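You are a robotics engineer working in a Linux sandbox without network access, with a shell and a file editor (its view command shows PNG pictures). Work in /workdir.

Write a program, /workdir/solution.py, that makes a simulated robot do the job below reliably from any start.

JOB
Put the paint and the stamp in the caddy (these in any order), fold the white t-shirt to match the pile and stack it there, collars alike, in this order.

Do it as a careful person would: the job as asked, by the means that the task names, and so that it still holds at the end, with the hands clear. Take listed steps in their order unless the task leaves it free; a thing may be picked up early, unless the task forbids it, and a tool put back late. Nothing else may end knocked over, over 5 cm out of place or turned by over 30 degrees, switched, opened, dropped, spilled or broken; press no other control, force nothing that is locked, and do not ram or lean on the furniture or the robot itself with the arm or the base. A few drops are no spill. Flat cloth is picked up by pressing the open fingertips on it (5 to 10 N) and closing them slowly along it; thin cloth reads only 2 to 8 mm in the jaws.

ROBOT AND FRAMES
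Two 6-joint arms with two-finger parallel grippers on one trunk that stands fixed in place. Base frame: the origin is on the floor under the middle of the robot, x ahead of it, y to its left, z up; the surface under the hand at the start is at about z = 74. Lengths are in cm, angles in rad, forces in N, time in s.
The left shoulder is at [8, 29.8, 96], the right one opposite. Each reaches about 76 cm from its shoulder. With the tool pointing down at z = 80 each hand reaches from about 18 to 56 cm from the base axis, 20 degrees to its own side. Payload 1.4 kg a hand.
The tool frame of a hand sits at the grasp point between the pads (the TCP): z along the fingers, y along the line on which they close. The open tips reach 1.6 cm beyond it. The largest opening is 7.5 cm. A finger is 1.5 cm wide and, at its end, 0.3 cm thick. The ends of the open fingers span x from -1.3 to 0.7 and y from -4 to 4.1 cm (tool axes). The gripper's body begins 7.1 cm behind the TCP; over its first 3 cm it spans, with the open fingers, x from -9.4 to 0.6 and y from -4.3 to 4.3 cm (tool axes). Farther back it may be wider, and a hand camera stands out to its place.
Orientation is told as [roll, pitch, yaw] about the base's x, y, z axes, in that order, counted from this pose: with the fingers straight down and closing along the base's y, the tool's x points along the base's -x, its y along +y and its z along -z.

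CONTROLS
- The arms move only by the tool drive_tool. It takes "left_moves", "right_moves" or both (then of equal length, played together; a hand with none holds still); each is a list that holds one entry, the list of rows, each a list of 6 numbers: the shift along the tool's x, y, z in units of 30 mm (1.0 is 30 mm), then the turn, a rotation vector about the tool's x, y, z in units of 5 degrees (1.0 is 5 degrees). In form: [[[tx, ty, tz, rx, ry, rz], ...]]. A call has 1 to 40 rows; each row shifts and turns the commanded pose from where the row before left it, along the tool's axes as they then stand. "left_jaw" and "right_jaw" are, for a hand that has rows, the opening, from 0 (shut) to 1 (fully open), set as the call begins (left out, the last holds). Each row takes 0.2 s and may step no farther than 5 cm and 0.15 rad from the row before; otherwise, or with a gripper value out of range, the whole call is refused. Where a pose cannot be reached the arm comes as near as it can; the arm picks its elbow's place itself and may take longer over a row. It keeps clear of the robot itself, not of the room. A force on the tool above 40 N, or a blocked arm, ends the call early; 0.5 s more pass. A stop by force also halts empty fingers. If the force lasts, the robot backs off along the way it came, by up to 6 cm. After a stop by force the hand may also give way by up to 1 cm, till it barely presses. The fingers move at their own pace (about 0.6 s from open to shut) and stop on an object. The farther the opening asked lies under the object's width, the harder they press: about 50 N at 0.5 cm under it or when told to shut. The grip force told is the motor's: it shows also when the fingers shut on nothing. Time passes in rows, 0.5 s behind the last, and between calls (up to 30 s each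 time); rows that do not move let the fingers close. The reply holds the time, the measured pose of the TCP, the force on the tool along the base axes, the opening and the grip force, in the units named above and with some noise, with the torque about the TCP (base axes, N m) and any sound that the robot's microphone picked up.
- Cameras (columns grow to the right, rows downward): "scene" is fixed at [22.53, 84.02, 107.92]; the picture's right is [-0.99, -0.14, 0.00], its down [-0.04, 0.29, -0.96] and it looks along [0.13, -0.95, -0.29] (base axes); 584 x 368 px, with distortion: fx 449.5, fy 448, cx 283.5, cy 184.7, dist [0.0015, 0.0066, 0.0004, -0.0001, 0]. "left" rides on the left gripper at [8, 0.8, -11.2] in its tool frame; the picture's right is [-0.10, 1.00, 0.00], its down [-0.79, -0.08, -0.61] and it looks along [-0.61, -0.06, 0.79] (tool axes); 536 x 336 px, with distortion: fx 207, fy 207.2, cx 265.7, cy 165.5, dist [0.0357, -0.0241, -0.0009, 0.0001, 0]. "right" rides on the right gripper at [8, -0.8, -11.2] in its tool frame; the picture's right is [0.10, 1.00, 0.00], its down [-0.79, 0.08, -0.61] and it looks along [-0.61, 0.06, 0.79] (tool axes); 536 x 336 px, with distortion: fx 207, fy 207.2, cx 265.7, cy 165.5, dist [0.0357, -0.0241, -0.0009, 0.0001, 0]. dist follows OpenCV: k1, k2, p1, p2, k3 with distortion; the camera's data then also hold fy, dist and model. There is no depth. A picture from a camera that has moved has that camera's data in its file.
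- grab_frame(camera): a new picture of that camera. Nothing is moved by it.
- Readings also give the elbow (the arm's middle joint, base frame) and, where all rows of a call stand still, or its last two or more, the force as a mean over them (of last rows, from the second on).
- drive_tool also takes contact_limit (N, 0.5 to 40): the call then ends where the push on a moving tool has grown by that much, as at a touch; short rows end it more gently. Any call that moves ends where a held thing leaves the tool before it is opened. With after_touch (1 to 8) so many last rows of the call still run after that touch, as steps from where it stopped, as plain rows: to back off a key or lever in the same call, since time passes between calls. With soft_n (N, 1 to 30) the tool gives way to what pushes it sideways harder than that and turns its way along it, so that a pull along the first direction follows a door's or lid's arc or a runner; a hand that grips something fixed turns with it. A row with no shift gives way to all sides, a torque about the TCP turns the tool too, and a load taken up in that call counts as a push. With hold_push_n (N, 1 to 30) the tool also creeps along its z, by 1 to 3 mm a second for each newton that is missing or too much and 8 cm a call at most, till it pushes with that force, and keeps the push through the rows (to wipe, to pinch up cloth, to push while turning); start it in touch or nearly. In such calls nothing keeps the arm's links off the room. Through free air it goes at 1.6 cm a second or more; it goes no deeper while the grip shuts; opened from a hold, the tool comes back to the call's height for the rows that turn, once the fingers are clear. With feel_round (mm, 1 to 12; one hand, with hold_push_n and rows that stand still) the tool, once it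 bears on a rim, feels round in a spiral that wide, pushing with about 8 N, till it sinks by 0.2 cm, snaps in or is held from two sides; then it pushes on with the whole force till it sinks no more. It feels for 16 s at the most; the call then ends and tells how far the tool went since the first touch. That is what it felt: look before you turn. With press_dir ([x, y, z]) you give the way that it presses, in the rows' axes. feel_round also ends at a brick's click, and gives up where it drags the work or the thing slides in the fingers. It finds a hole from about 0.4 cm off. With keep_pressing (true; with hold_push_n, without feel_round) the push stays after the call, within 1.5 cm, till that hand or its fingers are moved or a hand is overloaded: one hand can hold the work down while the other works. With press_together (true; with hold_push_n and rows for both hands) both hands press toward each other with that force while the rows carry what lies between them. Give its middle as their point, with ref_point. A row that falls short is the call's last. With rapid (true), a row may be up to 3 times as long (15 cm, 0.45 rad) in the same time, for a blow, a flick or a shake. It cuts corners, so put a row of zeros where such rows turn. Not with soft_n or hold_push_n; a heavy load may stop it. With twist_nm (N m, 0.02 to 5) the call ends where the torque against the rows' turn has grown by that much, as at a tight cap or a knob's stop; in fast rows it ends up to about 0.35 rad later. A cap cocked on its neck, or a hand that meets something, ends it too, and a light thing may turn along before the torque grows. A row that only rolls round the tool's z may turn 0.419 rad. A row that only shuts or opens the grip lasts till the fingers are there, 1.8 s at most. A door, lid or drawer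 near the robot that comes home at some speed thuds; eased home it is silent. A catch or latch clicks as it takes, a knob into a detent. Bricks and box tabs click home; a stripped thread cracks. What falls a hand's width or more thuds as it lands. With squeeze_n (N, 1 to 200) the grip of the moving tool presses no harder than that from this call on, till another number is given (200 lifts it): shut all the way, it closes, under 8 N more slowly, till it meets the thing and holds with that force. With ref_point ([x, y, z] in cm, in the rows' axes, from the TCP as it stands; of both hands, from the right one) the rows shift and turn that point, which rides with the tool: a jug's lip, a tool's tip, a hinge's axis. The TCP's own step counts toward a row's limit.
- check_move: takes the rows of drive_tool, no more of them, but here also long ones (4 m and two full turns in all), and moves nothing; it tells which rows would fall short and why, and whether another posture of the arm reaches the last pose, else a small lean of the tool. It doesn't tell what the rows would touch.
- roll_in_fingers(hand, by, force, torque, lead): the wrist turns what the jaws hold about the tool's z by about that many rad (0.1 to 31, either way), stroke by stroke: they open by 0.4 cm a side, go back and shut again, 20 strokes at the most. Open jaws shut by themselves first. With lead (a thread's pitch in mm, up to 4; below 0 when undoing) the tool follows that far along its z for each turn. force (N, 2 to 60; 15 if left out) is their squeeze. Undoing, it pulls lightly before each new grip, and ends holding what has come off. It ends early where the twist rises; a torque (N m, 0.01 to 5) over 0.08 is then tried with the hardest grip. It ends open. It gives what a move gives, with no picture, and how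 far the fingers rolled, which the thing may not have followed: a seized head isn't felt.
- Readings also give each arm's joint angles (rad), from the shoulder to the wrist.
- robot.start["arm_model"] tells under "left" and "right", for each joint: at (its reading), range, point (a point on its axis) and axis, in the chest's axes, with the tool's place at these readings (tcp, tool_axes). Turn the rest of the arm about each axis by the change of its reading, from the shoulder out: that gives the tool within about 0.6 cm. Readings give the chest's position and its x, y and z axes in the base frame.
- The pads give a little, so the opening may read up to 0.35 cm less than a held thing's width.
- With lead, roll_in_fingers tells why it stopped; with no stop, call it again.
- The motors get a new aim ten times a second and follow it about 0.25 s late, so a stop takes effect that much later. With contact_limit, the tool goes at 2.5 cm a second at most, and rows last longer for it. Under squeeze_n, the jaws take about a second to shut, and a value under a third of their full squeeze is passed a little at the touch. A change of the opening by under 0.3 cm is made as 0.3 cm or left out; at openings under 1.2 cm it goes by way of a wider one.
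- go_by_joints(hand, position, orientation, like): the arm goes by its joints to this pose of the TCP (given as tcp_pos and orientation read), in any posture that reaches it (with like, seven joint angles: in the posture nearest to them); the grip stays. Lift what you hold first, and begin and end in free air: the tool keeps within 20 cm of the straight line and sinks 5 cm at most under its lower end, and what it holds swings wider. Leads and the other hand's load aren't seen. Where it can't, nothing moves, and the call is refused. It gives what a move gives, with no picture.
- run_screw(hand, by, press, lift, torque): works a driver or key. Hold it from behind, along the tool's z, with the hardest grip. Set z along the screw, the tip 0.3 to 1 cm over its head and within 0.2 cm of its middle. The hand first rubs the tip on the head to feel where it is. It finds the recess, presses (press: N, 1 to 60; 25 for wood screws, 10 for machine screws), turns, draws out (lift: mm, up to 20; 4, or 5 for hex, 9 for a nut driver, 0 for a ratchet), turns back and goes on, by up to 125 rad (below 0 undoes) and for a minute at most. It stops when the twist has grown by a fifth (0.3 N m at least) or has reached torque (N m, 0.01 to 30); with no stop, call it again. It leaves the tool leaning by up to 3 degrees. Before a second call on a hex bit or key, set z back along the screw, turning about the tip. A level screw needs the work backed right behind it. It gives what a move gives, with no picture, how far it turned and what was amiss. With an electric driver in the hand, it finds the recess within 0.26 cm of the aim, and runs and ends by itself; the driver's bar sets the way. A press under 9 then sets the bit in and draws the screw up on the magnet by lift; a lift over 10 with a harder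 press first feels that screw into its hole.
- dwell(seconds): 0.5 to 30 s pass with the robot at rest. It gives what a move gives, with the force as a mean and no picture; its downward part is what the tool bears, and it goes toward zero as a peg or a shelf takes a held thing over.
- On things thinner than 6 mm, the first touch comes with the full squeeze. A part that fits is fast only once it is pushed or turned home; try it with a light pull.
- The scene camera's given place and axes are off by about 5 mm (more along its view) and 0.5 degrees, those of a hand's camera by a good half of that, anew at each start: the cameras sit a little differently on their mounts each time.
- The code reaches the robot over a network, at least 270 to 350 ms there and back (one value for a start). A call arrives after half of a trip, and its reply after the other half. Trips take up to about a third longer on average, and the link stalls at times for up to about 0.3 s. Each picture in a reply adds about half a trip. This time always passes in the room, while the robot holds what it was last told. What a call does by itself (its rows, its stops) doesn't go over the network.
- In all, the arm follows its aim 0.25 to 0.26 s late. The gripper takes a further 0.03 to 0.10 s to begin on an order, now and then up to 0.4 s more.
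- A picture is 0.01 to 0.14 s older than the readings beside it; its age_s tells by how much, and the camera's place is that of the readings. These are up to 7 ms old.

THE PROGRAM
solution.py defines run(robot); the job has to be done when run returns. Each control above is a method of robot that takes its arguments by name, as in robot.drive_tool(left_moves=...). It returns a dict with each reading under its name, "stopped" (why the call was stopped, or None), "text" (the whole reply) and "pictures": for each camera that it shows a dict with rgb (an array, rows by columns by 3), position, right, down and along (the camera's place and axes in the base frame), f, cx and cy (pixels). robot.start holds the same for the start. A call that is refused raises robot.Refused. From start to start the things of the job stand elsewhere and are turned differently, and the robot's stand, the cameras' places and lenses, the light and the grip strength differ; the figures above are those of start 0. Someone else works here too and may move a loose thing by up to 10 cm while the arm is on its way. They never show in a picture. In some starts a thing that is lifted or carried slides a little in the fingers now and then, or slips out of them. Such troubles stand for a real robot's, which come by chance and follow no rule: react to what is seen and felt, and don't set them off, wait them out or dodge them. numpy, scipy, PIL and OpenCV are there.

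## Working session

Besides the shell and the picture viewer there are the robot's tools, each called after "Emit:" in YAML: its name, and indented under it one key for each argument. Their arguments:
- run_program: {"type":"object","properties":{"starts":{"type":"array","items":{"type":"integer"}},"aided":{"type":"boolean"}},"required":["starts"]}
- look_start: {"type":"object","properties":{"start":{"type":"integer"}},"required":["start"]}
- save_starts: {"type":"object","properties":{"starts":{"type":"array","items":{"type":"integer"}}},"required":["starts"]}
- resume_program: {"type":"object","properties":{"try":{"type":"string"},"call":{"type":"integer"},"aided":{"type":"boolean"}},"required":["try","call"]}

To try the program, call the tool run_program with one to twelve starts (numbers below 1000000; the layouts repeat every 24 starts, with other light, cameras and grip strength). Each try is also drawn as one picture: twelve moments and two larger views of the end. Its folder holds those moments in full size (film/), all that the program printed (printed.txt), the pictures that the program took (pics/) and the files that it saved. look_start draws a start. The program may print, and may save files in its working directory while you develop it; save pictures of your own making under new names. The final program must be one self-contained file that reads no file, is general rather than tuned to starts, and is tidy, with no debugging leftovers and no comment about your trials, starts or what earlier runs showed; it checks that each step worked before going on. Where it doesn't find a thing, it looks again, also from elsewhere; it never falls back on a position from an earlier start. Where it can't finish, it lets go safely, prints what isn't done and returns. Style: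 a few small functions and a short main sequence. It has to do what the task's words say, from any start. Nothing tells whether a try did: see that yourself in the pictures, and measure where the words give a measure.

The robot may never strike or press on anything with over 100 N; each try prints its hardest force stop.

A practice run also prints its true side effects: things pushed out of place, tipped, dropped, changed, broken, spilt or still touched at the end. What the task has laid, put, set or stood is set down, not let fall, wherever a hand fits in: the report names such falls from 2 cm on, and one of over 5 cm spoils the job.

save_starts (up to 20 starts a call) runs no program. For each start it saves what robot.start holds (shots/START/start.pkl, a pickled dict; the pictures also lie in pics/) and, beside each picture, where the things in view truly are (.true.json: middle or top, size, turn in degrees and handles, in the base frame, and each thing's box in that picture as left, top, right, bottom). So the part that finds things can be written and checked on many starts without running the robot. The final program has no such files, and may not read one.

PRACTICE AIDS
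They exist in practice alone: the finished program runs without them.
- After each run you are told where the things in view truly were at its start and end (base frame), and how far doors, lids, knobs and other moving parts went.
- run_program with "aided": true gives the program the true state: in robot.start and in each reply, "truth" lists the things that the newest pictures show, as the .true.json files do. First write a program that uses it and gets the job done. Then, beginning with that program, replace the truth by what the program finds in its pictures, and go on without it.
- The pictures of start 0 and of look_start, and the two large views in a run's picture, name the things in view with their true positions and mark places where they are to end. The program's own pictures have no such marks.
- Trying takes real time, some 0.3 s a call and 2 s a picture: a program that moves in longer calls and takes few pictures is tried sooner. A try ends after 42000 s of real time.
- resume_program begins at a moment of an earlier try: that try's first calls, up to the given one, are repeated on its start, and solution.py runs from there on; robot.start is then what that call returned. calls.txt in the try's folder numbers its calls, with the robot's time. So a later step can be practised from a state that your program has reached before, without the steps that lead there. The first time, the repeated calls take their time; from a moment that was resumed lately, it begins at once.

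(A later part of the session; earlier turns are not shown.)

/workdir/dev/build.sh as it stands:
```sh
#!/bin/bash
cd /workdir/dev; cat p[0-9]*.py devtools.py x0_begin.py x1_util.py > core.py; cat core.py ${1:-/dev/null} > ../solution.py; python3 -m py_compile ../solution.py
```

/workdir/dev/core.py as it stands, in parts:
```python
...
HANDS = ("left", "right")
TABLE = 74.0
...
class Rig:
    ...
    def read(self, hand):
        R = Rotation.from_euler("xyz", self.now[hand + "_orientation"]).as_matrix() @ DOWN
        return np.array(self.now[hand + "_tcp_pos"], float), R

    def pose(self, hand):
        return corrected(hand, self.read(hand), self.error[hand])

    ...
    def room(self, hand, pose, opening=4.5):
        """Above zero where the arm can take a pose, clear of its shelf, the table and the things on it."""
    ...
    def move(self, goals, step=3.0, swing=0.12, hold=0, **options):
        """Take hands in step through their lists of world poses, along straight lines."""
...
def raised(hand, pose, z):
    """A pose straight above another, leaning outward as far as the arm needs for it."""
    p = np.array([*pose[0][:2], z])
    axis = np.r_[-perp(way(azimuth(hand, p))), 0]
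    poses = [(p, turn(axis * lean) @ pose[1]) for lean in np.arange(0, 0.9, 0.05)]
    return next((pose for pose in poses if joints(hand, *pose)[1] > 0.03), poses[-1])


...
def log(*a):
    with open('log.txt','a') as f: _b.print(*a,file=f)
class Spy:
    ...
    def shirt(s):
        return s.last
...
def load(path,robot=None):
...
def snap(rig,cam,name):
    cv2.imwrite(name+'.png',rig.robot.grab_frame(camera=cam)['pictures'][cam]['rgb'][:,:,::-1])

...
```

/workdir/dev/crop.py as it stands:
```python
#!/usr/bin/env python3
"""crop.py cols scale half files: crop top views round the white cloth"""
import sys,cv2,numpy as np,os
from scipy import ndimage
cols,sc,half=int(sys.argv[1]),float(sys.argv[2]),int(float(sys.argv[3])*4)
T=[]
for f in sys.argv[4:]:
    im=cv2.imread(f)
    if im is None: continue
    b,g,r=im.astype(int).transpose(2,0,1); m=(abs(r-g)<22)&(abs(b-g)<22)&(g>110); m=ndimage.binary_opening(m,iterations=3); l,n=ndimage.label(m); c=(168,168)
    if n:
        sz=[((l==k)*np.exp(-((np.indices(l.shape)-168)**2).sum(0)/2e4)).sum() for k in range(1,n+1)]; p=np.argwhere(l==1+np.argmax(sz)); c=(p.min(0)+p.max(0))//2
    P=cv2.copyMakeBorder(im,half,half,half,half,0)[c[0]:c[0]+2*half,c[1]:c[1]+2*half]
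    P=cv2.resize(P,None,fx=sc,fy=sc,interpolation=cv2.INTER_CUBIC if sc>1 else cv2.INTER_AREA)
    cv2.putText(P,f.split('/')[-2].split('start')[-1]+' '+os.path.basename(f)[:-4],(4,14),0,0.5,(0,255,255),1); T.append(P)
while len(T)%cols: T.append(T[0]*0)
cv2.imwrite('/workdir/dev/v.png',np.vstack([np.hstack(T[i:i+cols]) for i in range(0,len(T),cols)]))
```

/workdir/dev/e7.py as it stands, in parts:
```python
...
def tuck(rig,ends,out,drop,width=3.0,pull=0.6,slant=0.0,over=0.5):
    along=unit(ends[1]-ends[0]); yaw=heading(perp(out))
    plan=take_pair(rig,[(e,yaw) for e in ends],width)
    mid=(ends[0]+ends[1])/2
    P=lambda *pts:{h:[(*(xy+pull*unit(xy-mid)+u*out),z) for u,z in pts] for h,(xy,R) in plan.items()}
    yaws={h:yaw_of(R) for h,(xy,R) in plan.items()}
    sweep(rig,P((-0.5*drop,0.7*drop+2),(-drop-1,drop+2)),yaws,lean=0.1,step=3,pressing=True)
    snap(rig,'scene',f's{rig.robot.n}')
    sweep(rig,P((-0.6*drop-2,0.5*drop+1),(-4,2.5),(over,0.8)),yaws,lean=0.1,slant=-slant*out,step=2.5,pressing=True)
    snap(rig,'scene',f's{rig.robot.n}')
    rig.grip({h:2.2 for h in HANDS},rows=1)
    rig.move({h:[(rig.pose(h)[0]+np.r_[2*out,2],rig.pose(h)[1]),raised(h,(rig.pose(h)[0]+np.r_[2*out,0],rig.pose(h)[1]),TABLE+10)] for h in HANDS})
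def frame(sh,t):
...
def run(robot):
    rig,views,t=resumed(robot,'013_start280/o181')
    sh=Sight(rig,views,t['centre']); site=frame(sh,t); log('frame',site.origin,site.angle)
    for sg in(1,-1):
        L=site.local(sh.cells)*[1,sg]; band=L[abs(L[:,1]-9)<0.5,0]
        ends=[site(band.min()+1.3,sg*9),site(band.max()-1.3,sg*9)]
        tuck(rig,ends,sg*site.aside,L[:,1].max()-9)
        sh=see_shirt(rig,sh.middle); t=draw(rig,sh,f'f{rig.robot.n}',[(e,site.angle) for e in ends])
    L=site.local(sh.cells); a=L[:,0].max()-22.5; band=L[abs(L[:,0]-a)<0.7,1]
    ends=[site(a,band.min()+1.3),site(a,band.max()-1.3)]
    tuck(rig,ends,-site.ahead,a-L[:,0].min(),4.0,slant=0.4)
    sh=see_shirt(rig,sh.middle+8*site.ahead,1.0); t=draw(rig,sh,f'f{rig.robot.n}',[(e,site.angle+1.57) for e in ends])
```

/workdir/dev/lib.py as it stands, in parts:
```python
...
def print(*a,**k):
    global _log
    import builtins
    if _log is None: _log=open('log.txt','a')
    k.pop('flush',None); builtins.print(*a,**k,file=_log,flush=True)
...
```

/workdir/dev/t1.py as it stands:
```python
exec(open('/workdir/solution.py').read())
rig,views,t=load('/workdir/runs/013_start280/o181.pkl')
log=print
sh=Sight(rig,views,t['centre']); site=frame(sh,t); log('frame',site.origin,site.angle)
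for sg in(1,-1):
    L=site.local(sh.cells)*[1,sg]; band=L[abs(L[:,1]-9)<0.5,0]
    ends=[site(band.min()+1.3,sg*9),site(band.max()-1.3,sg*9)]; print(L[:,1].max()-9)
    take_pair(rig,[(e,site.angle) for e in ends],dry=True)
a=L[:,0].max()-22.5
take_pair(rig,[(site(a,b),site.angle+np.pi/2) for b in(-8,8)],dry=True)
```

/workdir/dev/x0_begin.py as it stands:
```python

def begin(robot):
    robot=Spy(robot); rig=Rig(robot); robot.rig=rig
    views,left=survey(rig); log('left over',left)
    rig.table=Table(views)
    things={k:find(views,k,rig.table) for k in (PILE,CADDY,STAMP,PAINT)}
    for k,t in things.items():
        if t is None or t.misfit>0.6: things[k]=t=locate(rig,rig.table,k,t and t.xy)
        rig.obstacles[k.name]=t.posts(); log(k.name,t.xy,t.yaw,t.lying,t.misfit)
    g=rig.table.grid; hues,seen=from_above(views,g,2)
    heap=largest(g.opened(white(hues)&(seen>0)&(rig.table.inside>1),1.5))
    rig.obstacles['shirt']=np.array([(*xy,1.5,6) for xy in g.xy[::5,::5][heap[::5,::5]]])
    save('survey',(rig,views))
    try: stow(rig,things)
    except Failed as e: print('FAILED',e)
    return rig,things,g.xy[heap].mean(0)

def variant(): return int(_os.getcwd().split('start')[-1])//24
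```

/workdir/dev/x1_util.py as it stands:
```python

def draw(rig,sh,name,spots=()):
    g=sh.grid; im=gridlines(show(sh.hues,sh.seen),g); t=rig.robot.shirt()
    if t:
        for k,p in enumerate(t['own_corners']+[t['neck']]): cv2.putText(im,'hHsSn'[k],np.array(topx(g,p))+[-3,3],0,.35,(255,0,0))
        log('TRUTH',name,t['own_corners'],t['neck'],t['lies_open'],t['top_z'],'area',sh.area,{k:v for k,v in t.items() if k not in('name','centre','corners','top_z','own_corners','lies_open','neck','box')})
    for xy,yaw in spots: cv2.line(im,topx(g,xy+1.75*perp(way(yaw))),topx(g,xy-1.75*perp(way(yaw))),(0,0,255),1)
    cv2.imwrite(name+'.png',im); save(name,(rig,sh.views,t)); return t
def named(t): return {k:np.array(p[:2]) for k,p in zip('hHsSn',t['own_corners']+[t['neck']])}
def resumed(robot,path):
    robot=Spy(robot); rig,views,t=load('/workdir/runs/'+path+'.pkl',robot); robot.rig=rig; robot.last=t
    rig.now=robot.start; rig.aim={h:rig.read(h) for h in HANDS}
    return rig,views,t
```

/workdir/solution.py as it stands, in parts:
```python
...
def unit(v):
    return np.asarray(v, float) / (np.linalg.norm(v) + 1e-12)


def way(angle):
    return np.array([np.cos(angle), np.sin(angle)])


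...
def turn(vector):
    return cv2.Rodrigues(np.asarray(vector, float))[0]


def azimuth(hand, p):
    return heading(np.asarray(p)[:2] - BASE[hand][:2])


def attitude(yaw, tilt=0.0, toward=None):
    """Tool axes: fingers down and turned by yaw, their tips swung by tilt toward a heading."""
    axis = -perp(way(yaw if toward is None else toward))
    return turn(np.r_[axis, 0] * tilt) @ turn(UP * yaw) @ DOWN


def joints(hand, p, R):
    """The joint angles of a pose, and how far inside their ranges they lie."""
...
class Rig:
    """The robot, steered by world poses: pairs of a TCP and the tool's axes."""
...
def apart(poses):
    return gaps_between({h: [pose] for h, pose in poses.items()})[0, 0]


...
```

View /workdir/dev/v.png

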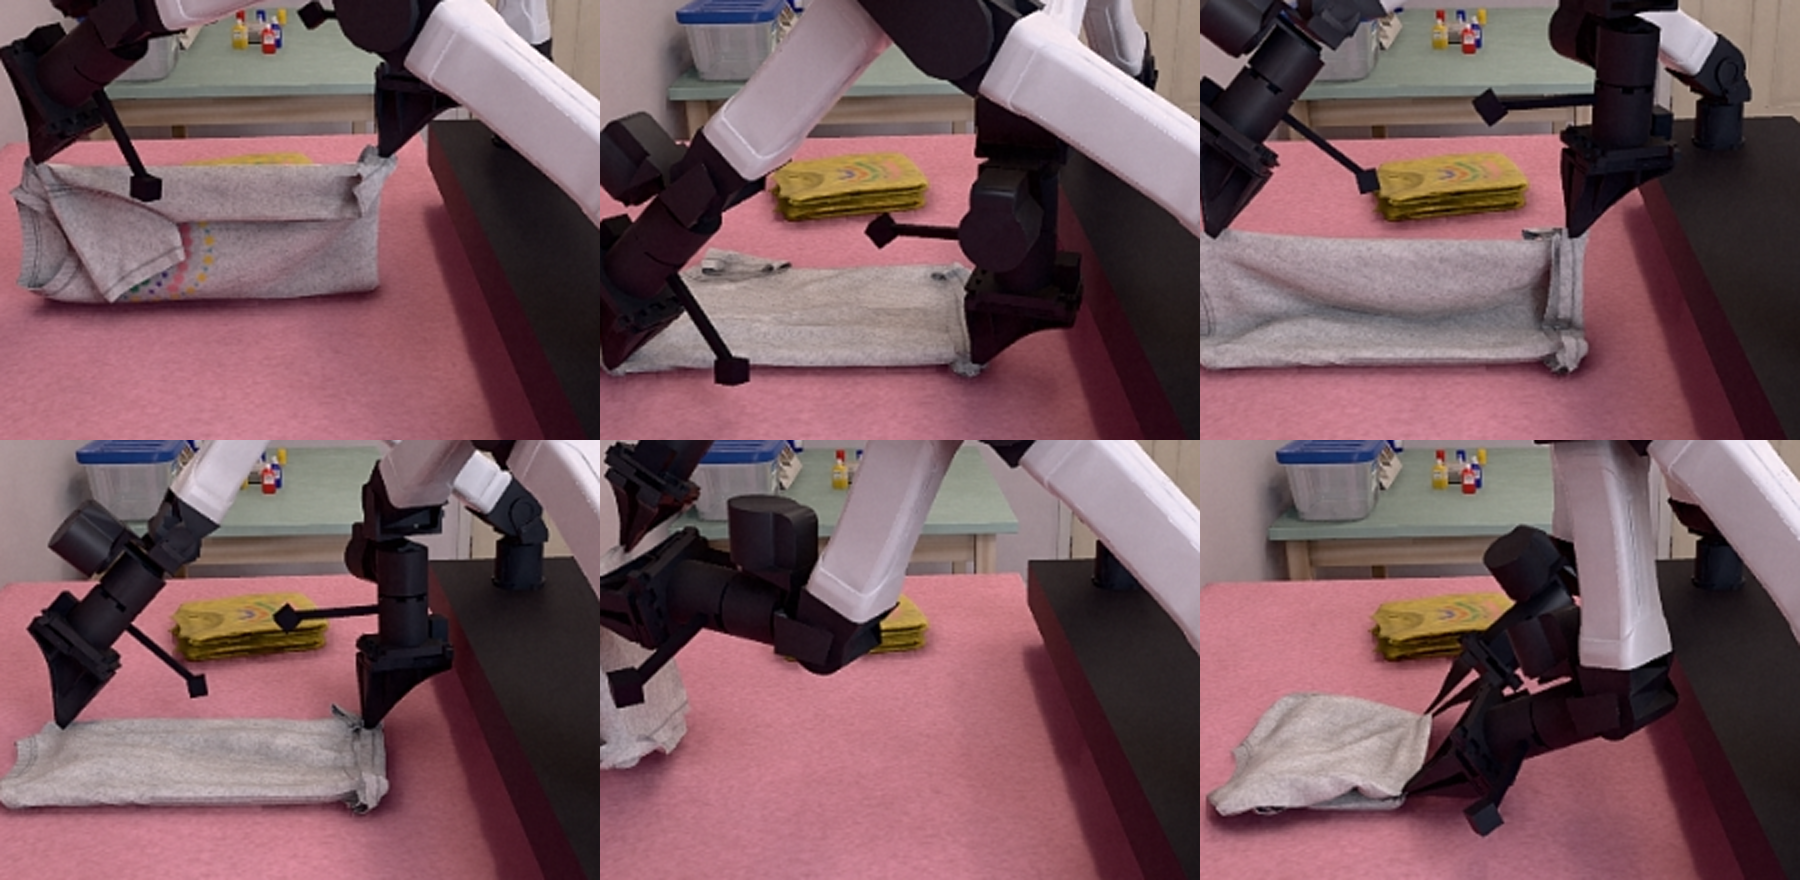

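View /workdir/runs/017_start280/film.png

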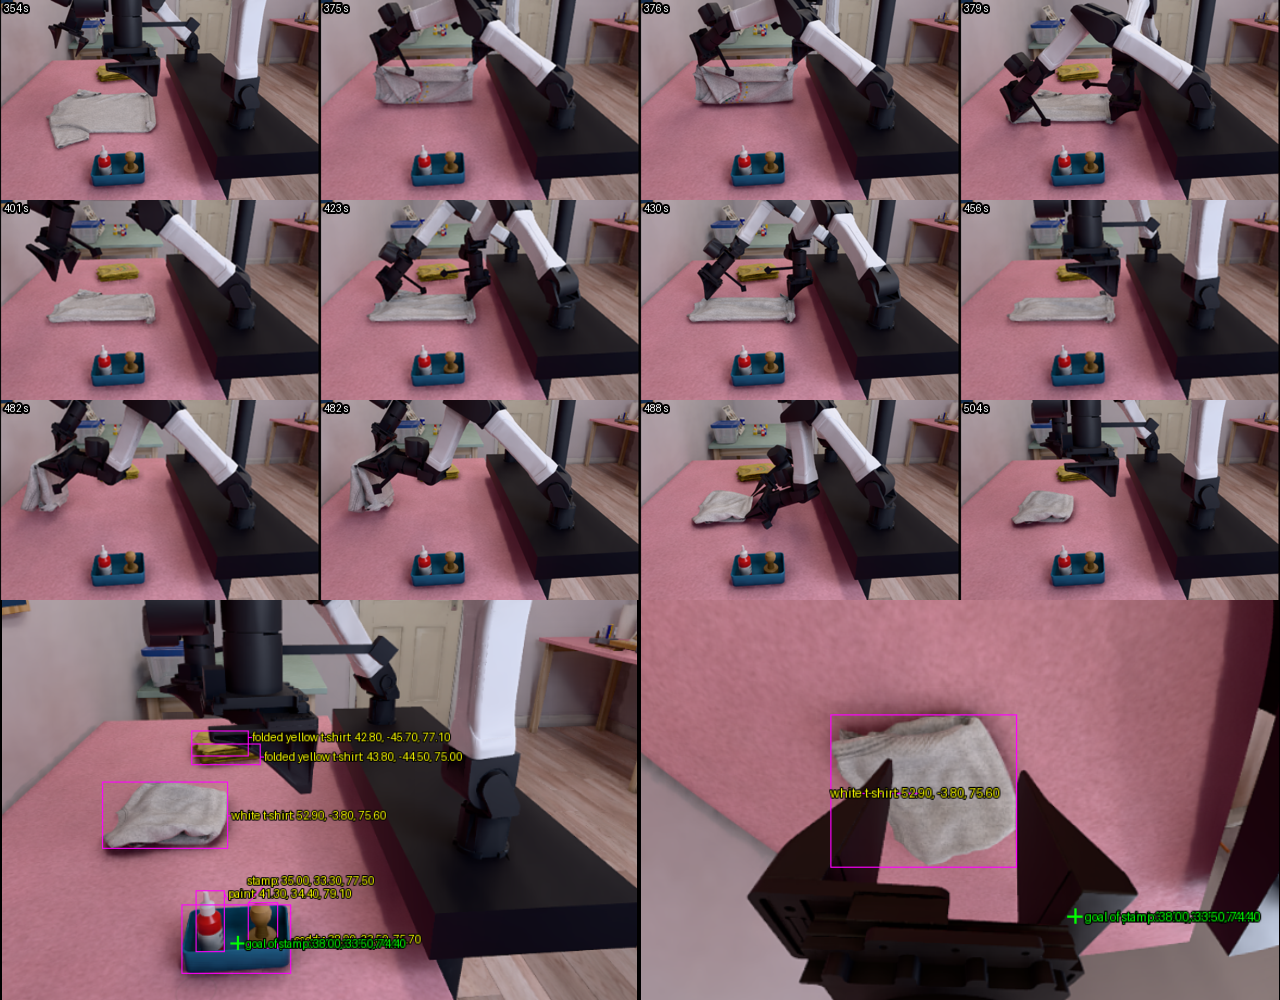

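```bash
cd /workdir/dev; sed -i 's/013_start280\/o181/013_start232\/o201/' t1.py e7.py; ./build.sh e7.py; python3 t1.py; grep "TRUTH o201" ../runs/013_start232/log.txt
```

```text
frame [63.31 -2.23] -3.1237990742312607
10.053527779383831
take_pair 0.09638794865585973 5.855517946234389 {'right': (array([ 67.41, -11.16]), array([ 0.64,  0.17, -0.75]), 0.27), 'left': (array([ 30.26, -11.82]), array([ 0.24,  0.  , -0.97]), -3.12)}
11.725765014610161
take_pair 0.07938994892227669 6.138395253732675 {'left': (array([67.16,  6.84]), array([ 0.64, -0.15, -0.75]), -0.23), 'right': (array([28.49,  6.15]), array([-0.12,  0.03, -0.99]), -3.37)}
take_pair 0.10992236006771813 6.396894402708726 {'left': (array([48.17,  5.5 ]), array([ 0.01, -0.35, -0.94]), -1.55), 'right': (array([ 48.46, -10.5 ]), array([-0.01,  0.56, -0.83]), -4.69)}
TRUTH o201 [[69.3, 10.5, 74.9], [69.6, -17.9, 75.2], [37.1, -17.8, 74.1], [39.5, 13.0, 74.1]] [27.7, -2.0, 74.2] 0.87 76.9 area 1339.875 {}
```

```bash
cd /workdir/dev; python3 - <<'E'
s=open('e7.py').read()
s=s.replace("ends=[site(band.min()+1.3,sg*9),site(band.max()-1.3,sg*9)]","ends=[site(band.min()+1.1,sg*8.2),site(band.max()-1.3,sg*9)]")
s=s.replace("    snap(rig,'scene',f's{rig.robot.n}')\n    sweep","    snap(rig,'scene',f's{rig.robot.n}'); log('HUNG',rig.robot.shirt()['own_corners'])\n    sweep")
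s=s.replace("rig.move({h:[(rig.pose(h)[0]+np.r_[2*out,2],rig.pose(h)[1]),raised(h,(rig.pose(h)[0]+np.r_[2*out,0],rig.pose(h)[1]),TABLE+10)] for h in HANDS})","rig.move({h:[(rig.pose(h)[0]+np.r_[0.5*out,2],rig.pose(h)[1]),raised(h,(rig.pose(h)[0]+np.r_[0.5*out,0],rig.pose(h)[1]),TABLE+8)] for h in HANDS})")
open('e7.py','w').write(s)
E
./build.sh e7.py
```

```text
(no output)
```

Emit:
resume_program:
  try: "013_start232"
  call: 201
  aided: true

```text
start 232: the program crashed; ended at 396 s after 2 calls; force stops 0; side effects: none; picture: runs/018_start232/film.png
truly, at the start (base frame, cm): paint middle [31.9, 19.3, 78.7], turned -107.0 degrees; caddy top [38.0, 33.5, 74.4], turned -90.0 degrees; stamp middle [30.8, 11.3, 77.1], turned -14.0 degrees; white t-shirt middle [39.5, -12.1, 76.2], its own corners (two of the hem, then the upper outer ends) [[34.9, -15.2, 74.3], [39.8, -11.4, 74.2], [43.7, -17.7, 74.1], [33.4, -1.4, 74.1]], the middle of its top edge [43.5, -7.9, 74.2], 22% lying open; caddy middle [38.0, 33.5, 75.7], turned -90.0 degrees
truly, at the end (base frame, cm): paint middle [41.2, 32.5, 79.1], turned -80.0 degrees; caddy top [38.0, 33.5, 74.4], turned -90.0 degrees; stamp middle [35.1, 33.8, 77.5], turned 2.0 degrees; white t-shirt middle [47.2, -2.5, 74.5], its own corners (two of the hem, then the upper outer ends) [[69.3, 10.5, 74.9], [69.6, -17.9, 75.2], [37.1, -17.8, 74.1], [39.5, 13.0, 74.1]], the middle of its top edge [27.7, -2.0, 74.2], 87% lying open; folded yellow t-shirt middle [43.8, -44.5, 75.0], turned -80.0 degrees; folded yellow t-shirt middle [42.8, -45.7, 77.1], turned -77.0 degrees
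Traceback (most recent call last):
  File "solution.py", line 1240, in run
    tuck(rig,ends,sg*site.aside,L[:,1].max()-9)
    ~~~~^^^^^^^^^^^^^^^^^^^^^^^^^^^^^^^^^^^^^^^
  File "solution.py", line 1216, in tuck
    plan=take_pair(rig,[(e,yaw) for e in ends],width)
  File "solution.py", line 1211, in take_pair
    if not dry: pinch(rig,plan,width,force)
                ~~~~~^^^^^^^^^^^^^^^^^^^^^^
  File "solution.py", line 925, in pinch
    expect(rig, {h: [*xy, height + 6] for h, (xy, R) in spots.items()}, 2.5)
    ~~~~~~^^^^^^^^^^^^^^^^^^^^^^^^^^^^^^^^^^^^^^^^^^^^^^^^^^^^^^^^^^^^^^^^^^
  File "solution.py", line 917, in expect
    raise Missed(f"the {hand} hand fell short")
<run_path>.Missed: the right hand fell short
```

```bash
cd /workdir; cat > dev/sheet.py <<'E'
#!/usr/bin/env python3
"""sheet.py rundir [pattern-top] : top views in a row, scene snaps below"""
import sys,os,re,glob,cv2,numpy as np,subprocess
d=sys.argv[1]; key=lambda f:int(re.findall(r'(\d+)\.png',f)[0])
F=sorted(glob.glob(d+'/[fo][0-9]*.png'),key=key); S=sorted(glob.glob(d+'/s[0-9]*.png'),key=key)
rows=[]
if F:
    subprocess.run(['python3','/workdir/dev/crop.py','4','2.0','25']+F); rows.append(cv2.imread('/workdir/dev/v.png'))
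T=[cv2.resize(cv2.imread(f)[20:270,50:400],(400,286),interpolation=cv2.INTER_CUBIC) for f in S]
for t,f in zip(T,S): cv2.putText(t,os.path.basename(f)[:-4],(4,14),0,.5,(0,255,255))
while len(T)%4: T.append(T[0]*0)
rows+=[np.hstack(T[i:i+4]) for i in range(0,len(T),4)]
cv2.imwrite('/workdir/dev/v.png',np.vstack(rows))
E
grep "TRUTH\|HUNG\|grip\|reach\|stopped" runs/018_start232/log.txt | cut -c1-260; python3 dev/sheet.py runs/018_start232
```

```text
#2 t=396.0 w=14 tuck/take_pair/pinch/travel | l [ 30.05 -11.64  82.19] F[0.1, 0.0, 0.1] o3.01 g0.1 | r [ 66.07 -10.52  85.74] F[1.5, 0.6, -0.4] o3.04 g0.0 right hand out of reach, approached as far as the arm can: row 1 (row 1: the arm would meet the other armTraceback (most recent call last):
  File "/workdir/dev/sheet.py", line 13, in <module>
    cv2.imwrite('/workdir/dev/v.png',np.vstack(rows))
                                     ~~~~~~~~~^^^^^^
    return _nx.concatenate(arrs, 0, dtype=dtype, casting=casting)
           ~~~~~~~~~~~~~~~^^^^^^^^^^^^^^^^^^^^^^^^^^^^^^^^^^^^^^^
ValueError: need at least one array to concatenate
```

View /workdir/dev/v.png

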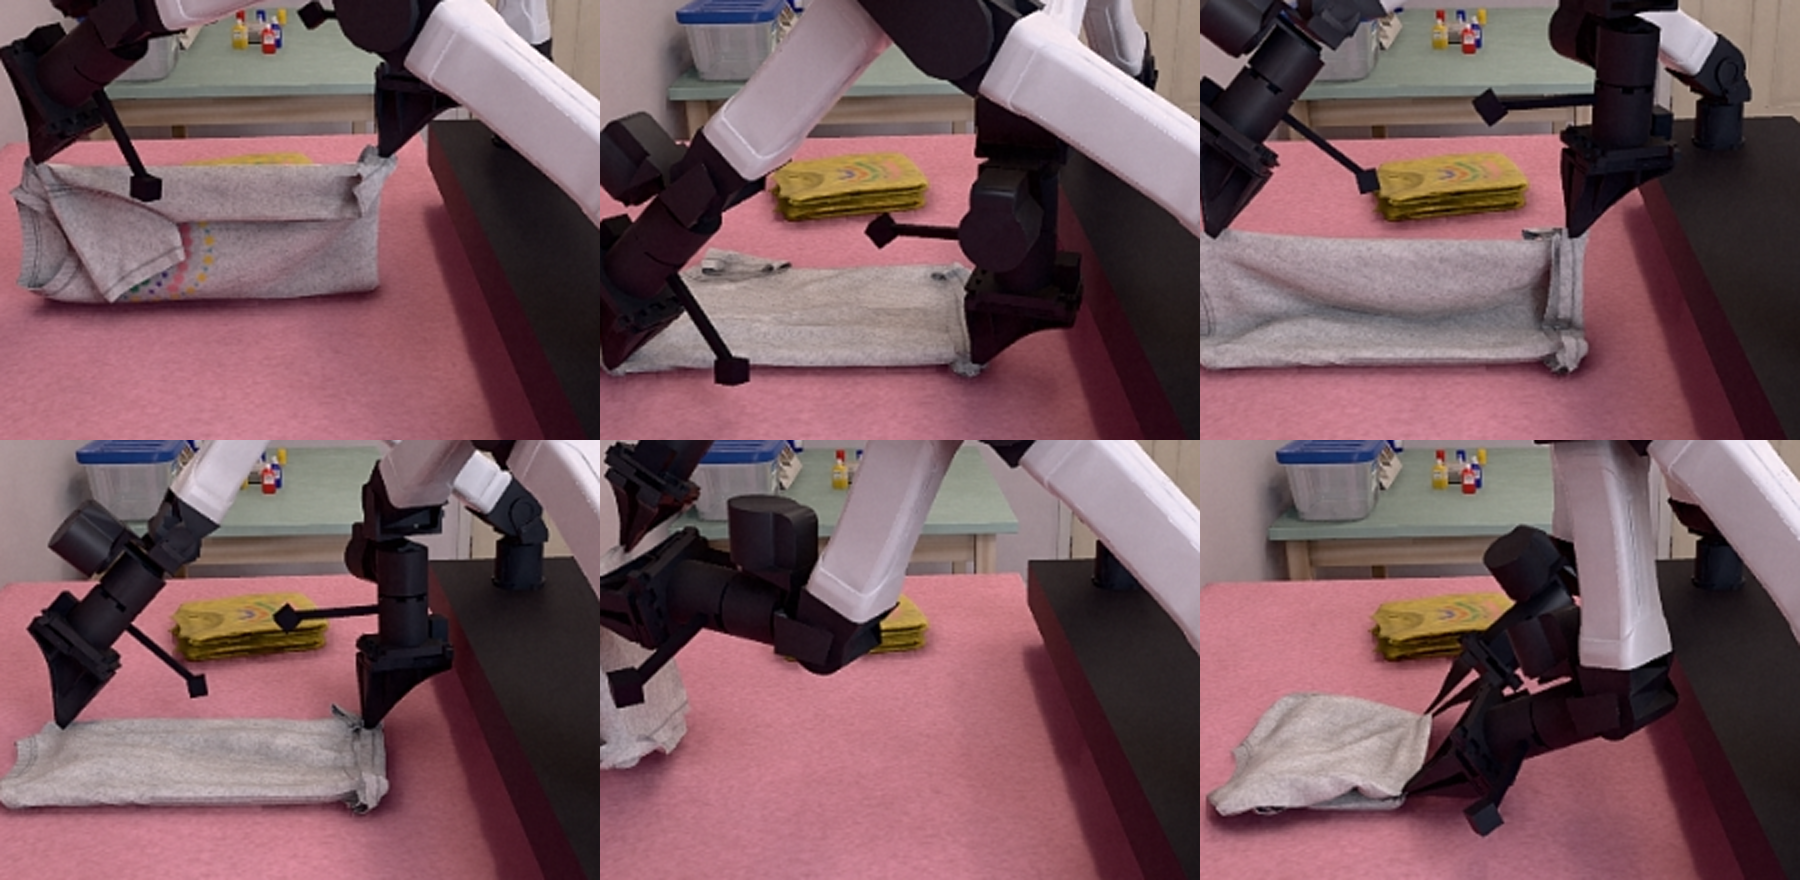

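```bash
cd /workdir/dev; cut -c1-420 ../runs/018_start232/log.txt; cat e5.py | head -50; python3 - <<'E'
import pickle
d=pickle.load(open('../runs/011_start64/probe.pkl','rb'))
seen=set()
import re
for P,o,t in d:
    k=re.sub(r'[0-9.]+','N',t)
    if k not in seen: seen.add(k); print(repr(t)[:400])
    if len(seen)>7: break
E
```

```text
frame [63.31 -2.23] -3.1237990742312607
take_pair 0.08658428941026997 5.463371576410799 {'right': (array([ 67.59, -10.36]), array([ 0.64,  0.17, -0.75]), 0.27), 'left': (array([ 30.26, -11.82]), array([ 0.24,  0.  , -0.97]), -3.12)}
#1 t=394.9 w=13 tuck/take_pair/pinch/travel | l [ 30.02 -11.6   82.5 ] F[-0.7, 0.1, 1.1] o3.01 g0.0 | r [ 66.44 -10.51  89.03] F[7.3, 3.3, 0.9] o3.04 g0.0
#2 t=396.0 w=14 tuck/take_pair/pinch/travel | l [ 30.05 -11.64  82.19] F[0.1, 0.0, 0.1] o3.01 g0.1 | r [ 66.07 -10.52  85.74] F[1.5, 0.6, -0.4] o3.04 g0.0 right hand out of reach, approached as far as the arm can: row 1 (row 1: the arm would meet the other arm; short by 1.0 cm and 0.017 rad)

def inset(sh,corner,d=2.2):
    near=sh.mask&(np.linalg.norm(sh.grid.xy-corner[:2],axis=-1)<5)
    return np.array(corner[:2])+d*unit(sh.grid.xy[near].mean(0)-corner[:2]) if near.any() else np.array(corner[:2])
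def spot(rig,h,xy,yaws=None):
    r,R=pinch_attitude(rig,h,xy,yaws); log('  spot',h,xy,'room',round(r,2),R[:,2]); return xy,R
def stretch(rig,x,h,gap,most):
    while True:
        sweep(rig,{'left':[(x,gap/2,h)],'right':[(x,-gap/2,h)]},pressing=True)
        got=np.linalg.norm(tips(rig,'left')-tips(rig,'right')); log('gap',gap,got)
        if gap-got>2.0 or gap>most: return got
        gap+=4
def pair(gap,*pts): return {'left':[(x,gap/2,h) for x,h in pts],'right':[(x,-gap/2,h) for x,h in pts]}
def shake(rig,x,h,gap,amp=5):
    goals={k:[(rig.aim[k][0]+[dx,0,dz],rig.aim[k][1]) for dx,dz in((-amp,0),(amp,0),(-amp,0),(0,0))] for k in HANDS}
    rig.drive(goals,rapid=True,pressing=True)
def run(robot):
    rig,things,c=begin(robot); V=variant()
    rig.obstacles.pop('shirt')
    sh,t=xsee(rig,c,'o0'); c=np.array(t['centre'][:2]); ex=unit(np.array(t['neck'][:2])-c); ey=perp(ex); phi=heading(ex)
    W=lambda a,b: c+a*ex+b*ey
    S=[W(0.5,10.8),W(-2.5,9.5),W(0.5,10.8)][V%3]
    sl=spot(rig,'left',S,[phi-1.57] if V%3<2 else None)
    if V<3 or V==6:
        if V==6: pinch(rig,{'right':spot(rig,'right',W(9,-4))}); a,b='right','left'
        else: pinch(rig,{'left':sl},3.0); a,b='left','right'
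        sg=1 if a=='left' else -1
        rig.travel({b:parked(b)})
        sweep(rig,{a:[(*tips(rig,a)[:2],15),(44,-4*sg,62)]}); t=truth(rig,'s0')
        sweep(rig,{a:[(44,4*sg,50),(44,20*sg,34)]}); t=truth(rig,'s1')
        C=np.array(t['own_corners']); me=tips(rig,a); k=np.argmax(np.linalg.norm(C[:,:2]-me[:2],axis=1)); xy=C[k,:2]+2.2*unit(me[:2]-C[k,:2])
        rig.travel({b:vantage(rig,b,xy,26)}); rig.look(b)
        pinch(rig,{b:spot(rig,b,xy)})
        if V==6:
            rig.grip({a:4}); rig.travel({a:parked(a)}); a,b=b,a; sg=-sg
            sweep(rig,{a:[(*tips(rig,a)[:2],15),(44,-4*sg,62)]}); t=truth(rig,'s0b')
            sweep(rig,{a:[(44,4*sg,50),(44,20*sg,34)]}); t=truth(rig,'s1b')
            C=np.array(t['own_corners']); me=tips(rig,a); k=np.argmax(np.linalg.norm(C[:,:2]-me[:2],axis=1)); xy=C[k,:2]+2.2*unit(me[:2]-C[k,:2])
            rig.travel({b:vantage(rig,b,xy,26)}); rig.look(b)
            pinch(rig,{b:spot(rig,b,xy)})
        sweep(rig,pair(36,(50,36)),{'left':-0.7,'right':0.7})
        gap=stretch(rig,54,36,44,60); truth(rig,'s2')
        if V!=0: shake(rig,54,36,gap); truth(rig,'s2b')
        sweep(rig,pair(gap,(58,32),(42,12),(32,4),(28,1.5)))
    else:
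        pinch(rig,{'left':sl,'right':spot(rig,'right',W(9,-4))},3.0)
        sweep(rig,{h:[tips(rig,h)+[0,0,6]] for h in HANDS})
        sweep(rig,pair(20,(52,46)),{'left':-0.7,'right':0.7})
        gap=stretch(rig,56,46,24,44); truth(rig,'s2')
        if V!=3: shake(rig,54,36,gap); truth(rig,'s2b')
'left hand would fall short: row 1 (row 1: the arm would meet the other arm; short by 4.5 cm and 0.192 rad; no clear posture reaches the last pose from here; it does with the tool turned by [-0.454, 0.157, -0.209] rad about the base axes)'
"right hand would fall short: row 1 (row 1: the arm would meet the robot's body; short by 2.3 cm and 0.157 rad; no clear posture reaches the last pose from here)"
"left hand would fall short: row 1 (row 1: the arm would meet the robot's body; short by 9.7 cm and 0.244 rad; no clear posture reaches the last pose from here)"
'every row is in reach'
"left hand would fall short: row 1 (row 1: the arm would meet the robot's body; short by 9.9 cm and 0.75 rad; another posture of the arm reaches the last pose)"
"right hand would fall short: row 1 (row 1: the arm would meet the robot's body; short by 3.3 cm and 0.035 rad; no clear posture reaches the last pose from here; it does with the tool turned by [0.07, 0.524, 0.017] rad about the base axes)"
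"left hand would fall short: row 1 (row 1: the arm would meet the robot's body; short by 2.8 cm and 0.035 rad; no clear posture reaches the last pose from here; it does with the tool turned by [0.524, 0.035, -0.035] rad about the base axes)"
"left hand would fall short: row 1 (row 1: the arm would meet the robot's body; short by 9.3 cm and 0.175 rad; no clear posture reaches the last pose from here; it does with the tool turned by [-0.192, -0.175, 0.017] rad about the base axes)"
```

```bash
cd /workdir/dev; sed -n 50,80p e5.py; grep -n "def probe" -A22 e4.py e5.py e3.py | head -50
```

```text
        if V!=3: shake(rig,54,36,gap); truth(rig,'s2b')
        sweep(rig,pair(gap,(64,44),(45,22),(31,7),(26,1.5)))
    let_go(rig,HANDS); sh,t=xsee(rig,(42,0),'o1')
    C=sorted([inset(sh,np.array(p)) for p in t['own_corners'][:2]],key=lambda p:-p[1])
    pinch(rig,{h:spot(rig,h,p) for h,p in zip(HANDS,C)})
    sweep(rig,{h:[tips(rig,h)+[0,0,8]] for h in HANDS})
    sweep(rig,pair(24,(52,50)),{'left':-0.7,'right':0.7})
    gap=stretch(rig,56,50,27,44); truth(rig,'s3')
    if V%2: shake(rig,54,36,gap); truth(rig,'s3b')
    sweep(rig,pair(gap,(66,48),(46,24),(31,7),(25,1.5)))
    let_go(rig,HANDS); sh,t=xsee(rig,(42,0),'o2')
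```

```bash
cd /workdir/dev; cat > e8.py <<'E'
import re,time
def rnd_att(rng,h,p):
    b=azimuth(h,p); s=rng.normal(0,0.2,2)
    return turn(np.r_[s,0])@attitude(b+rng.uniform(-2,2),rng.uniform(-0.5,1.0) if rng.random()<0.75 else rng.uniform(0.8,1.7),b)
def sample(rng):
    while True:
        a=np.array([rng.uniform(22,68),rng.uniform(-30,30),74+(rng.uniform(1,8) if rng.random()<.6 else rng.uniform(5,50))])
        b=a+np.r_[way(rng.uniform(-3.6,0.45))*rng.uniform(8,42),rng.normal(0,2) if rng.random()<.7 else rng.normal(0,15)]
        if b[0]<22 or b[2]<75: continue
        P={}
        for h,p in zip(HANDS,(a,b)):
            for _ in range(6):
                R=rnd_att(rng,h,p)
                if joints(h,p,R)[1]>0.03: P[h]=(p,R); break
        if len(P)<2 or not -4<apart(P)<1: continue
        d={h:unit(np.r_[way(k*np.pi/2+rng.normal(0,.5)),rng.normal(0,.15)]) for h,k in zip(HANDS,(1,-1))}
        Q={h:(P[h][0]+9*d[h],P[h][1]) for h in HANDS}
        if all(joints(h,*Q[h])[1]>0.03 and Q[h][0][0]>22 for h in HANDS) and apart(Q)>7: return Q,d
def run(robot):
    rig=Rig(robot); rng=np.random.default_rng(int(_os.getcwd().split('start')[-1])); out=[]; t0=time.time()
    while time.time()-t0<420:
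        Q,d=sample(rng); o=[0,3.5][rng.integers(2)]; kw={}
        for h in HANDS:
            (p,R),(q,S)=rig.read(h),Q[h]
            kw[h+'_moves']=[[np.r_[R.T@(q-p)/3,Rotation.from_matrix(R.T@S).as_rotvec(degrees=True)/5].tolist()]+[np.r_[S.T@(-0.25*d[h])/3,0,0,0].tolist()]*39]
            kw[h+'_jaw']=o/7.5
        try: r=robot.check_move(**kw)
        except robot.Refused as e: r={'text':'REFUSED '+str(e)}
        out.append((Q,d,o,r['text']))
    _pickle.dump(out,open('probe.pkl','wb')); print(len(out))
E
./build.sh e8.py; python3 - <<'E'
exec(open('/workdir/solution.py').read())
rng=np.random.default_rng(0); t=time.time()
for i in range(30): sample(rng)
print((time.time()-t)/30)
E
```

```text
0.005960416793823242
```

Emit:
run_program:
  starts: [40,64,88,112,136,160]
  aided: true

```text
start 40: the program ran to its end; ended at 242 s after 641 calls; force stops 0; side effects: none; picture: runs/019_start40/film.png
truly, at the start (base frame, cm): paint middle [31.9, 19.3, 78.7], turned -107.0 degrees; caddy top [38.0, 33.5, 74.4], turned -90.0 degrees; stamp middle [30.8, 11.3, 77.1], turned -14.0 degrees; white t-shirt middle [39.5, -12.1, 76.2], its own corners (two of the hem, then the upper outer ends) [[34.9, -15.1, 74.3], [39.8, -11.4, 74.2], [43.7, -17.7, 74.1], [33.4, -1.4, 74.1]], the middle of its top edge [43.5, -7.9, 74.2], 22% lying open; caddy middle [38.0, 33.5, 75.7], turned -90.0 degrees
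truly, at the end (base frame, cm): paint middle [31.9, 19.3, 78.7], turned -107.0 degrees; caddy top [38.0, 33.5, 74.4], turned -90.0 degrees; stamp middle [30.8, 11.3, 77.1], turned -14.0 degrees; white t-shirt middle [39.5, -12.1, 76.2], its own corners (two of the hem, then the upper outer ends) [[34.9, -15.1, 74.3], [39.8, -11.4, 74.2], [43.7, -17.7, 74.1], [33.4, -1.4, 74.1]], the middle of its top edge [43.5, -7.9, 74.2], 22% lying open; caddy middle [38.0, 33.5, 75.7], turned -90.0 degrees
641

start 64: the program ran to its end; ended at 211 s after 722 calls; force stops 0; side effects: none; picture: runs/019_start64/film.png
truly, at the start (base frame, cm): paint middle [31.9, 19.3, 78.7], turned -107.0 degrees; caddy top [38.0, 33.5, 74.4], turned -90.0 degrees; stamp middle [30.8, 11.3, 77.1], turned -14.0 degrees; white t-shirt middle [39.5, -12.1, 76.2], its own corners (two of the hem, then the upper outer ends) [[34.9, -15.2, 74.3], [39.8, -11.4, 74.2], [43.7, -17.7, 74.1], [33.4, -1.4, 74.1]], the middle of its top edge [43.5, -7.9, 74.2], 22% lying open; caddy middle [38.0, 33.5, 75.7], turned -90.0 degrees
truly, at the end (base frame, cm): paint middle [31.9, 19.3, 78.7], turned -107.0 degrees; caddy top [38.0, 33.5, 74.4], turned -90.0 degrees; stamp middle [30.8, 11.3, 77.1], turned -14.0 degrees; white t-shirt middle [39.5, -12.1, 76.2], its own corners (two of the hem, then the upper outer ends) [[34.9, -15.2, 74.3], [39.8, -11.4, 74.2], [43.7, -17.7, 74.1], [33.4, -1.4, 74.1]], the middle of its top edge [43.5, -7.9, 74.2], 22% lying open; caddy middle [38.0, 33.5, 75.7], turned -90.0 degrees
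722

start 88: the program ran to its end; ended at 234 s after 656 calls; force stops 0; side effects: none; picture: runs/019_start88/film.png
truly, at the start (base frame, cm): paint middle [31.9, 19.3, 78.7], turned -107.0 degrees; caddy top [38.0, 33.5, 74.4], turned -90.0 degrees; stamp middle [30.8, 11.3, 77.1], turned -14.0 degrees; white t-shirt middle [39.5, -12.1, 76.2], its own corners (two of the hem, then the upper outer ends) [[34.9, -15.2, 74.3], [39.8, -11.4, 74.2], [43.7, -17.7, 74.1], [33.4, -1.4, 74.1]], the middle of its top edge [43.5, -7.9, 74.2], 22% lying open; caddy middle [38.0, 33.5, 75.7], turned -90.0 degrees
truly, at the end (base frame, cm): paint middle [31.9, 19.3, 78.7], turned -107.0 degrees; caddy top [38.0, 33.5, 74.4], turned -90.0 degrees; stamp middle [30.8, 11.3, 77.1], turned -14.0 degrees; white t-shirt middle [39.5, -12.1, 76.2], its own corners (two of the hem, then the upper outer ends) [[34.9, -15.2, 74.3], [39.8, -11.4, 74.2], [43.7, -17.7, 74.1], [33.4, -1.4, 74.1]], the middle of its top edge [43.5, -7.9, 74.2], 22% lying open; caddy middle [38.0, 33.5, 75.7], turned -90.0 degrees
656

start 112: the program ran to its end; ended at 235 s after 681 calls; force stops 0; side effects: none; picture: runs/019_start112/film.png
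truly, at the start (base frame, cm): paint middle [31.9, 19.3, 78.7], turned -107.0 degrees; caddy top [38.0, 33.5, 74.4], turned -90.0 degrees; stamp middle [30.8, 11.3, 77.1], turned -14.0 degrees; white t-shirt middle [39.5, -12.1, 76.2], its own corners (two of the hem, then the upper outer ends) [[34.9, -15.1, 74.3], [39.8, -11.4, 74.2], [43.7, -17.7, 74.1], [33.4, -1.4, 74.1]], the middle of its top edge [43.5, -7.9, 74.2], 22% lying open; caddy middle [38.0, 33.5, 75.7], turned -90.0 degrees
truly, at the end (base frame, cm): paint middle [31.9, 19.3, 78.7], turned -107.0 degrees; caddy top [38.0, 33.5, 74.4], turned -90.0 degrees; stamp middle [30.8, 11.3, 77.1], turned -14.0 degrees; white t-shirt middle [39.5, -12.1, 76.2], its own corners (two of the hem, then the upper outer ends) [[34.9, -15.1, 74.3], [39.8, -11.4, 74.2], [43.7, -17.7, 74.1], [33.4, -1.4, 74.1]], the middle of its top edge [43.5, -7.9, 74.2], 22% lying open; caddy middle [38.0, 33.5, 75.7], turned -90.0 degrees
681

start 136: the program ran to its end; ended at 233 s after 707 calls; force stops 0; side effects: none; picture: runs/019_start136/film.png
truly, at the start (base frame, cm): paint middle [31.9, 19.3, 78.7], turned -107.0 degrees; caddy top [38.0, 33.5, 74.4], turned -90.0 degrees; stamp middle [30.8, 11.3, 77.1], turned -14.0 degrees; white t-shirt middle [39.5, -12.1, 76.2], its own corners (two of the hem, then the upper outer ends) [[34.9, -15.2, 74.3], [39.8, -11.4, 74.2], [43.7, -17.7, 74.1], [33.4, -1.4, 74.1]], the middle of its top edge [43.5, -7.9, 74.2], 22% lying open; caddy middle [38.0, 33.5, 75.7], turned -90.0 degrees
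truly, at the end (base frame, cm): paint middle [31.9, 19.3, 78.7], turned -107.0 degrees; caddy top [38.0, 33.5, 74.4], turned -90.0 degrees; stamp middle [30.8, 11.3, 77.1], turned -14.0 degrees; white t-shirt middle [39.5, -12.1, 76.2], its own corners (two of the hem, then the upper outer ends) [[34.9, -15.2, 74.3], [39.8, -11.4, 74.2], [43.7, -17.7, 74.1], [33.4, -1.4, 74.1]], the middle of its top edge [43.5, -7.9, 74.2], 22% lying open; caddy middle [38.0, 33.5, 75.7], turned -90.0 degrees
707

start 160: the program ran to its end; ended at 258 s after 625 calls; force stops 0; side effects: none; picture: runs/019_start160/film.png
truly, at the start (base frame, cm): paint middle [31.9, 19.3, 78.7], turned -107.0 degrees; caddy top [38.0, 33.5, 74.4], turned -90.0 degrees; stamp middle [30.8, 11.3, 77.1], turned -14.0 degrees; white t-shirt middle [39.5, -12.1, 76.2], its own corners (two of the hem, then the upper outer ends) [[34.9, -15.2, 74.3], [39.8, -11.4, 74.2], [43.7, -17.7, 74.1], [33.4, -1.4, 74.1]], the middle of its top edge [43.5, -7.9, 74.2], 22% lying open; caddy middle [38.0, 33.5, 75.7], turned -90.0 degrees
truly, at the end (base frame, cm): paint middle [31.9, 19.3, 78.7], turned -107.0 degrees; caddy top [38.0, 33.5, 74.4], turned -90.0 degrees; stamp middle [30.8, 11.3, 77.1], turned -14.0 degrees; white t-shirt middle [39.5, -12.1, 76.2], its own corners (two of the hem, then the upper outer ends) [[34.9, -15.2, 74.3], [39.8, -11.4, 74.2], [43.7, -17.7, 74.1], [33.4, -1.4, 74.1]], the middle of its top edge [43.5, -7.9, 74.2], 22% lying open; caddy middle [38.0, 33.5, 75.7], turned -90.0 degrees
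625
```

```bash
cd /workdir/dev; python3 - <<'E'
import pickle,re,glob,collections
D=sum((pickle.load(open(f,'rb')) for f in glob.glob('../runs/019_start*/probe.pkl')),[])
print(len(D))
c=collections.Counter(re.sub(r'\[[^\]]*\]','V',re.sub(r'(\d+, )+\d+','L',t))[:90] for *_,t in D)
seen=set()
for *_,t in D:
    k=re.sub(r'[0-9., -]+','N',t)
    if k not in seen: seen.add(k); print(repr(t)[:450])
    if len(seen)>7: break
E
```

```text
4032
'every row is in reach'
"left hand would fall short: row 1, 2, 3, 4, 5, 6, 7, 8, 9, 10, 11, 12, 13, 14, 15, 16, 17, 18, 19, 20, 21, 22, 23, 24, 25, 26, 27, 28, 29, 30, 31, 32, 33, 34, 35, 36, 37, 38, 39, 40 (row 1: the arm would meet the robot's body; short by 2.9 cm and 0.332 rad; no clear posture reaches the last pose from here; it does with the tool turned by [-0.367, 0.349, -0.122] rad about the base axes)"
'left hand would fall short: row 1, 2, 3, 4, 5, 6, 7, 8, 9, 10, 11, 12, 13, 14, 15, 16, 17, 18, 19 (row 1: the arm would meet the other arm; short by 20.8 cm and 1.588 rad; no clear posture reaches the last pose from here; it does with the tool turned by [-0.209, -0.471, 0.07] rad about the base axes)'
'right hand would fall short: row 1 (row 1: joint 4 at its end (1 is at the shoulder); short by 35.4 cm and 2.042 rad; another posture of the arm reaches the last pose)'
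'left hand would fall short: row 1, 2, 3, 4, 5, 6, 7, 8, 9, 10, 11, 12, 13, 14, 15, 16, 17, 18, 19, 20, 21, 22, 23, 24, 25, 26, 27, 28, 29, 30, 31, 32, 33, 34, 35, 36, 37, 38, 39, 40 (row 1: joint 4 at its end (1 is at the shoulder); short by 39.9 cm and 2.635 rad; no clear posture reaches the last pose from here)'
"right hand would fall short: row 1, 2, 3, 4, 5, 6, 7, 8, 9, 10, 11, 12, 13, 14, 15, 16, 17, 18, 19, 20, 21, 22, 23, 24, 25, 26, 27, 28, 29, 30, 31, 32, 33, 34, 35, 36, 37, 38, 39, 40 (row 1: the arm would meet the robot's body; short by 2.6 cm and 0.105 rad; no clear posture reaches the last pose from here)"
'left hand would fall short: row 26 (row 26: the arm would meet the other arm; short by 0.3 cm and 0.0 rad; no clear posture reaches the last pose from here)'
"left hand would fall short: row 1, 2, 3, 4, 5, 6, 7, 8, 9, 10, 11, 12, 13, 14, 15, 16, 17, 18, 19, 20, 21, 22, 23, 24, 25, 26, 27, 28, 29, 30, 31, 32, 33, 34, 35, 36, 37, 38, 39, 40 (row 1: the arm would meet the robot's body; short by 17.8 cm and 0.506 rad; no clear posture reaches the last pose from here)"
```

```bash
cd /workdir/dev; cat > t2.py <<'E'
from core import *
import pickle,re,glob,collections
D=sum((pickle.load(open(f,'rb')) for f in glob.glob('../runs/019_start*/probe.pkl')),[])
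c=collections.Counter(); S=[]; B=[]
for Q,d,o,t in D:
    m=re.findall(r'(left|right) hand would fall short: row ([\d, ]+) \(row (\d+): ([^;]*); short by ([\d.]+) cm and ([\d.]+)',t)
    at_=lambda k:{h:(Q[h][0]-0.25*(k-1)*d[h],Q[h][1]) for h in HANDS}
    if not m: c['free']+=1; S.append((at_(40),o,0)); B+=[(h,Q[h],o,0) for h in HANDS]; continue
    first=min(m,key=lambda x:int(x[2])); k=int(first[2])
    c[(k==1,first[3][:28])]+=1
    if k>1 and 'other arm' in first[3]: S.append((at_(k-0.5),o,1))
    if k>1: B+=[(h,Q[h],o,0) for h in HANDS]
    if k==1 and 'body' in first[3] and float(first[4])<6 and 'no clear' in t: B.append((first[0],Q[first[0]],o,1))
print(c)
g=np.array([apart(P) for P,o,y in S]); y=np.array([s[2] for s in S])
print(np.percentile(g[y==1],[1,5,25,50,75,95,99]),np.percentile(g[y==0],[1,5,25,50,75,95,99]))
pickle.dump((S,B),open('coll2.pkl','wb'))
r=np.array([Rig.room(type('x',(),dict(error={h:np.zeros(19) for h in HANDS},obstacles={})),h,p,o) for h,p,o,y in B]); yb=np.array([b[3] for b in B])
print(' '.join(f'{a:.2f}:{yb[m].sum()}/{m.sum()}' for a in np.arange(-.2,.5,.05) for m in [(r>=a)&(r<a+.05)]))
for (h,p,o,y),rr in [x for x in zip(B,r) if x[0][3] and x[1]>0.05][:25]: print(h,p[0],joints(h,*p)[0],round(rr,2))
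E
python3 t2.py
```

```text
Counter({'free': 3762, (True, 'the arm would meet the robot'): 133, (False, 'the arm would meet the other'): 39, (False, 'the arm would meet the robot'): 34, (True, 'joint 4 at its end (1 is at '): 29, (True, 'the arm would meet the other'): 26, (False, 'the arm is stretched'): 5, (True, 'joint 6 at its end (1 is at '): 4})
[-3.97 -2.76 -0.88  0.38  1.02  4.31  5.65] [-4.93 -4.4  -3.07 -1.78 -0.78  0.18  0.86]
-0.20:4/71 -0.15:7/102 -0.10:4/110 -0.05:4/107 -0.00:2/181 0.05:6/326 0.10:1/360 0.15:1/414 0.20:4/465 0.25:0/513 0.30:0/502 0.35:0/504 0.40:0/481 0.45:0/490
left [25.13  1.86 78.04] [-1.02  0.5   1.8   0.53 -0.15 -1.26] 0.11
right [ 26.58 -14.11  80.43] [ 0.93  0.53  1.78  0.95 -0.16  1.39] 0.21
right [24.89 -8.71 78.62] [0.77 0.21 2.22 0.29 0.37 1.58] 0.09
left [ 25.65 -18.54  77.  ] [-1.21  0.85  1.3   0.24 -0.11 -0.87] 0.08
left [26.66 -0.37 80.35] [-1.09  0.48  1.74  0.52  0.01 -1.18] 0.16
left [ 28.12 -21.43  82.38] [-1.31  0.8   1.34  0.03  0.25 -1.04] 0.09
right [26.13  8.07 72.68] [1.12 0.84 1.44 0.43 0.13 0.99] 0.09
right [26.58 -5.48 80.11] [ 1.07  0.8   1.34  1.17 -0.13  1.23] 0.22
left [23.5  10.99 74.73] [-0.85  0.66  1.77  0.8  -0.23 -1.39] 0.2
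left [ 29.14 -10.4   75.39] [-1.16  0.7   1.86 -0.32  0.06 -1.27] 0.05
left [26.4   6.23 77.61] [-0.84  0.26  2.53 -0.6  -0.24 -0.86] 0.06
right [ 22.14 -18.01  81.84] [0.77 0.02 2.26 0.56 0.01 0.71] 0.25
```

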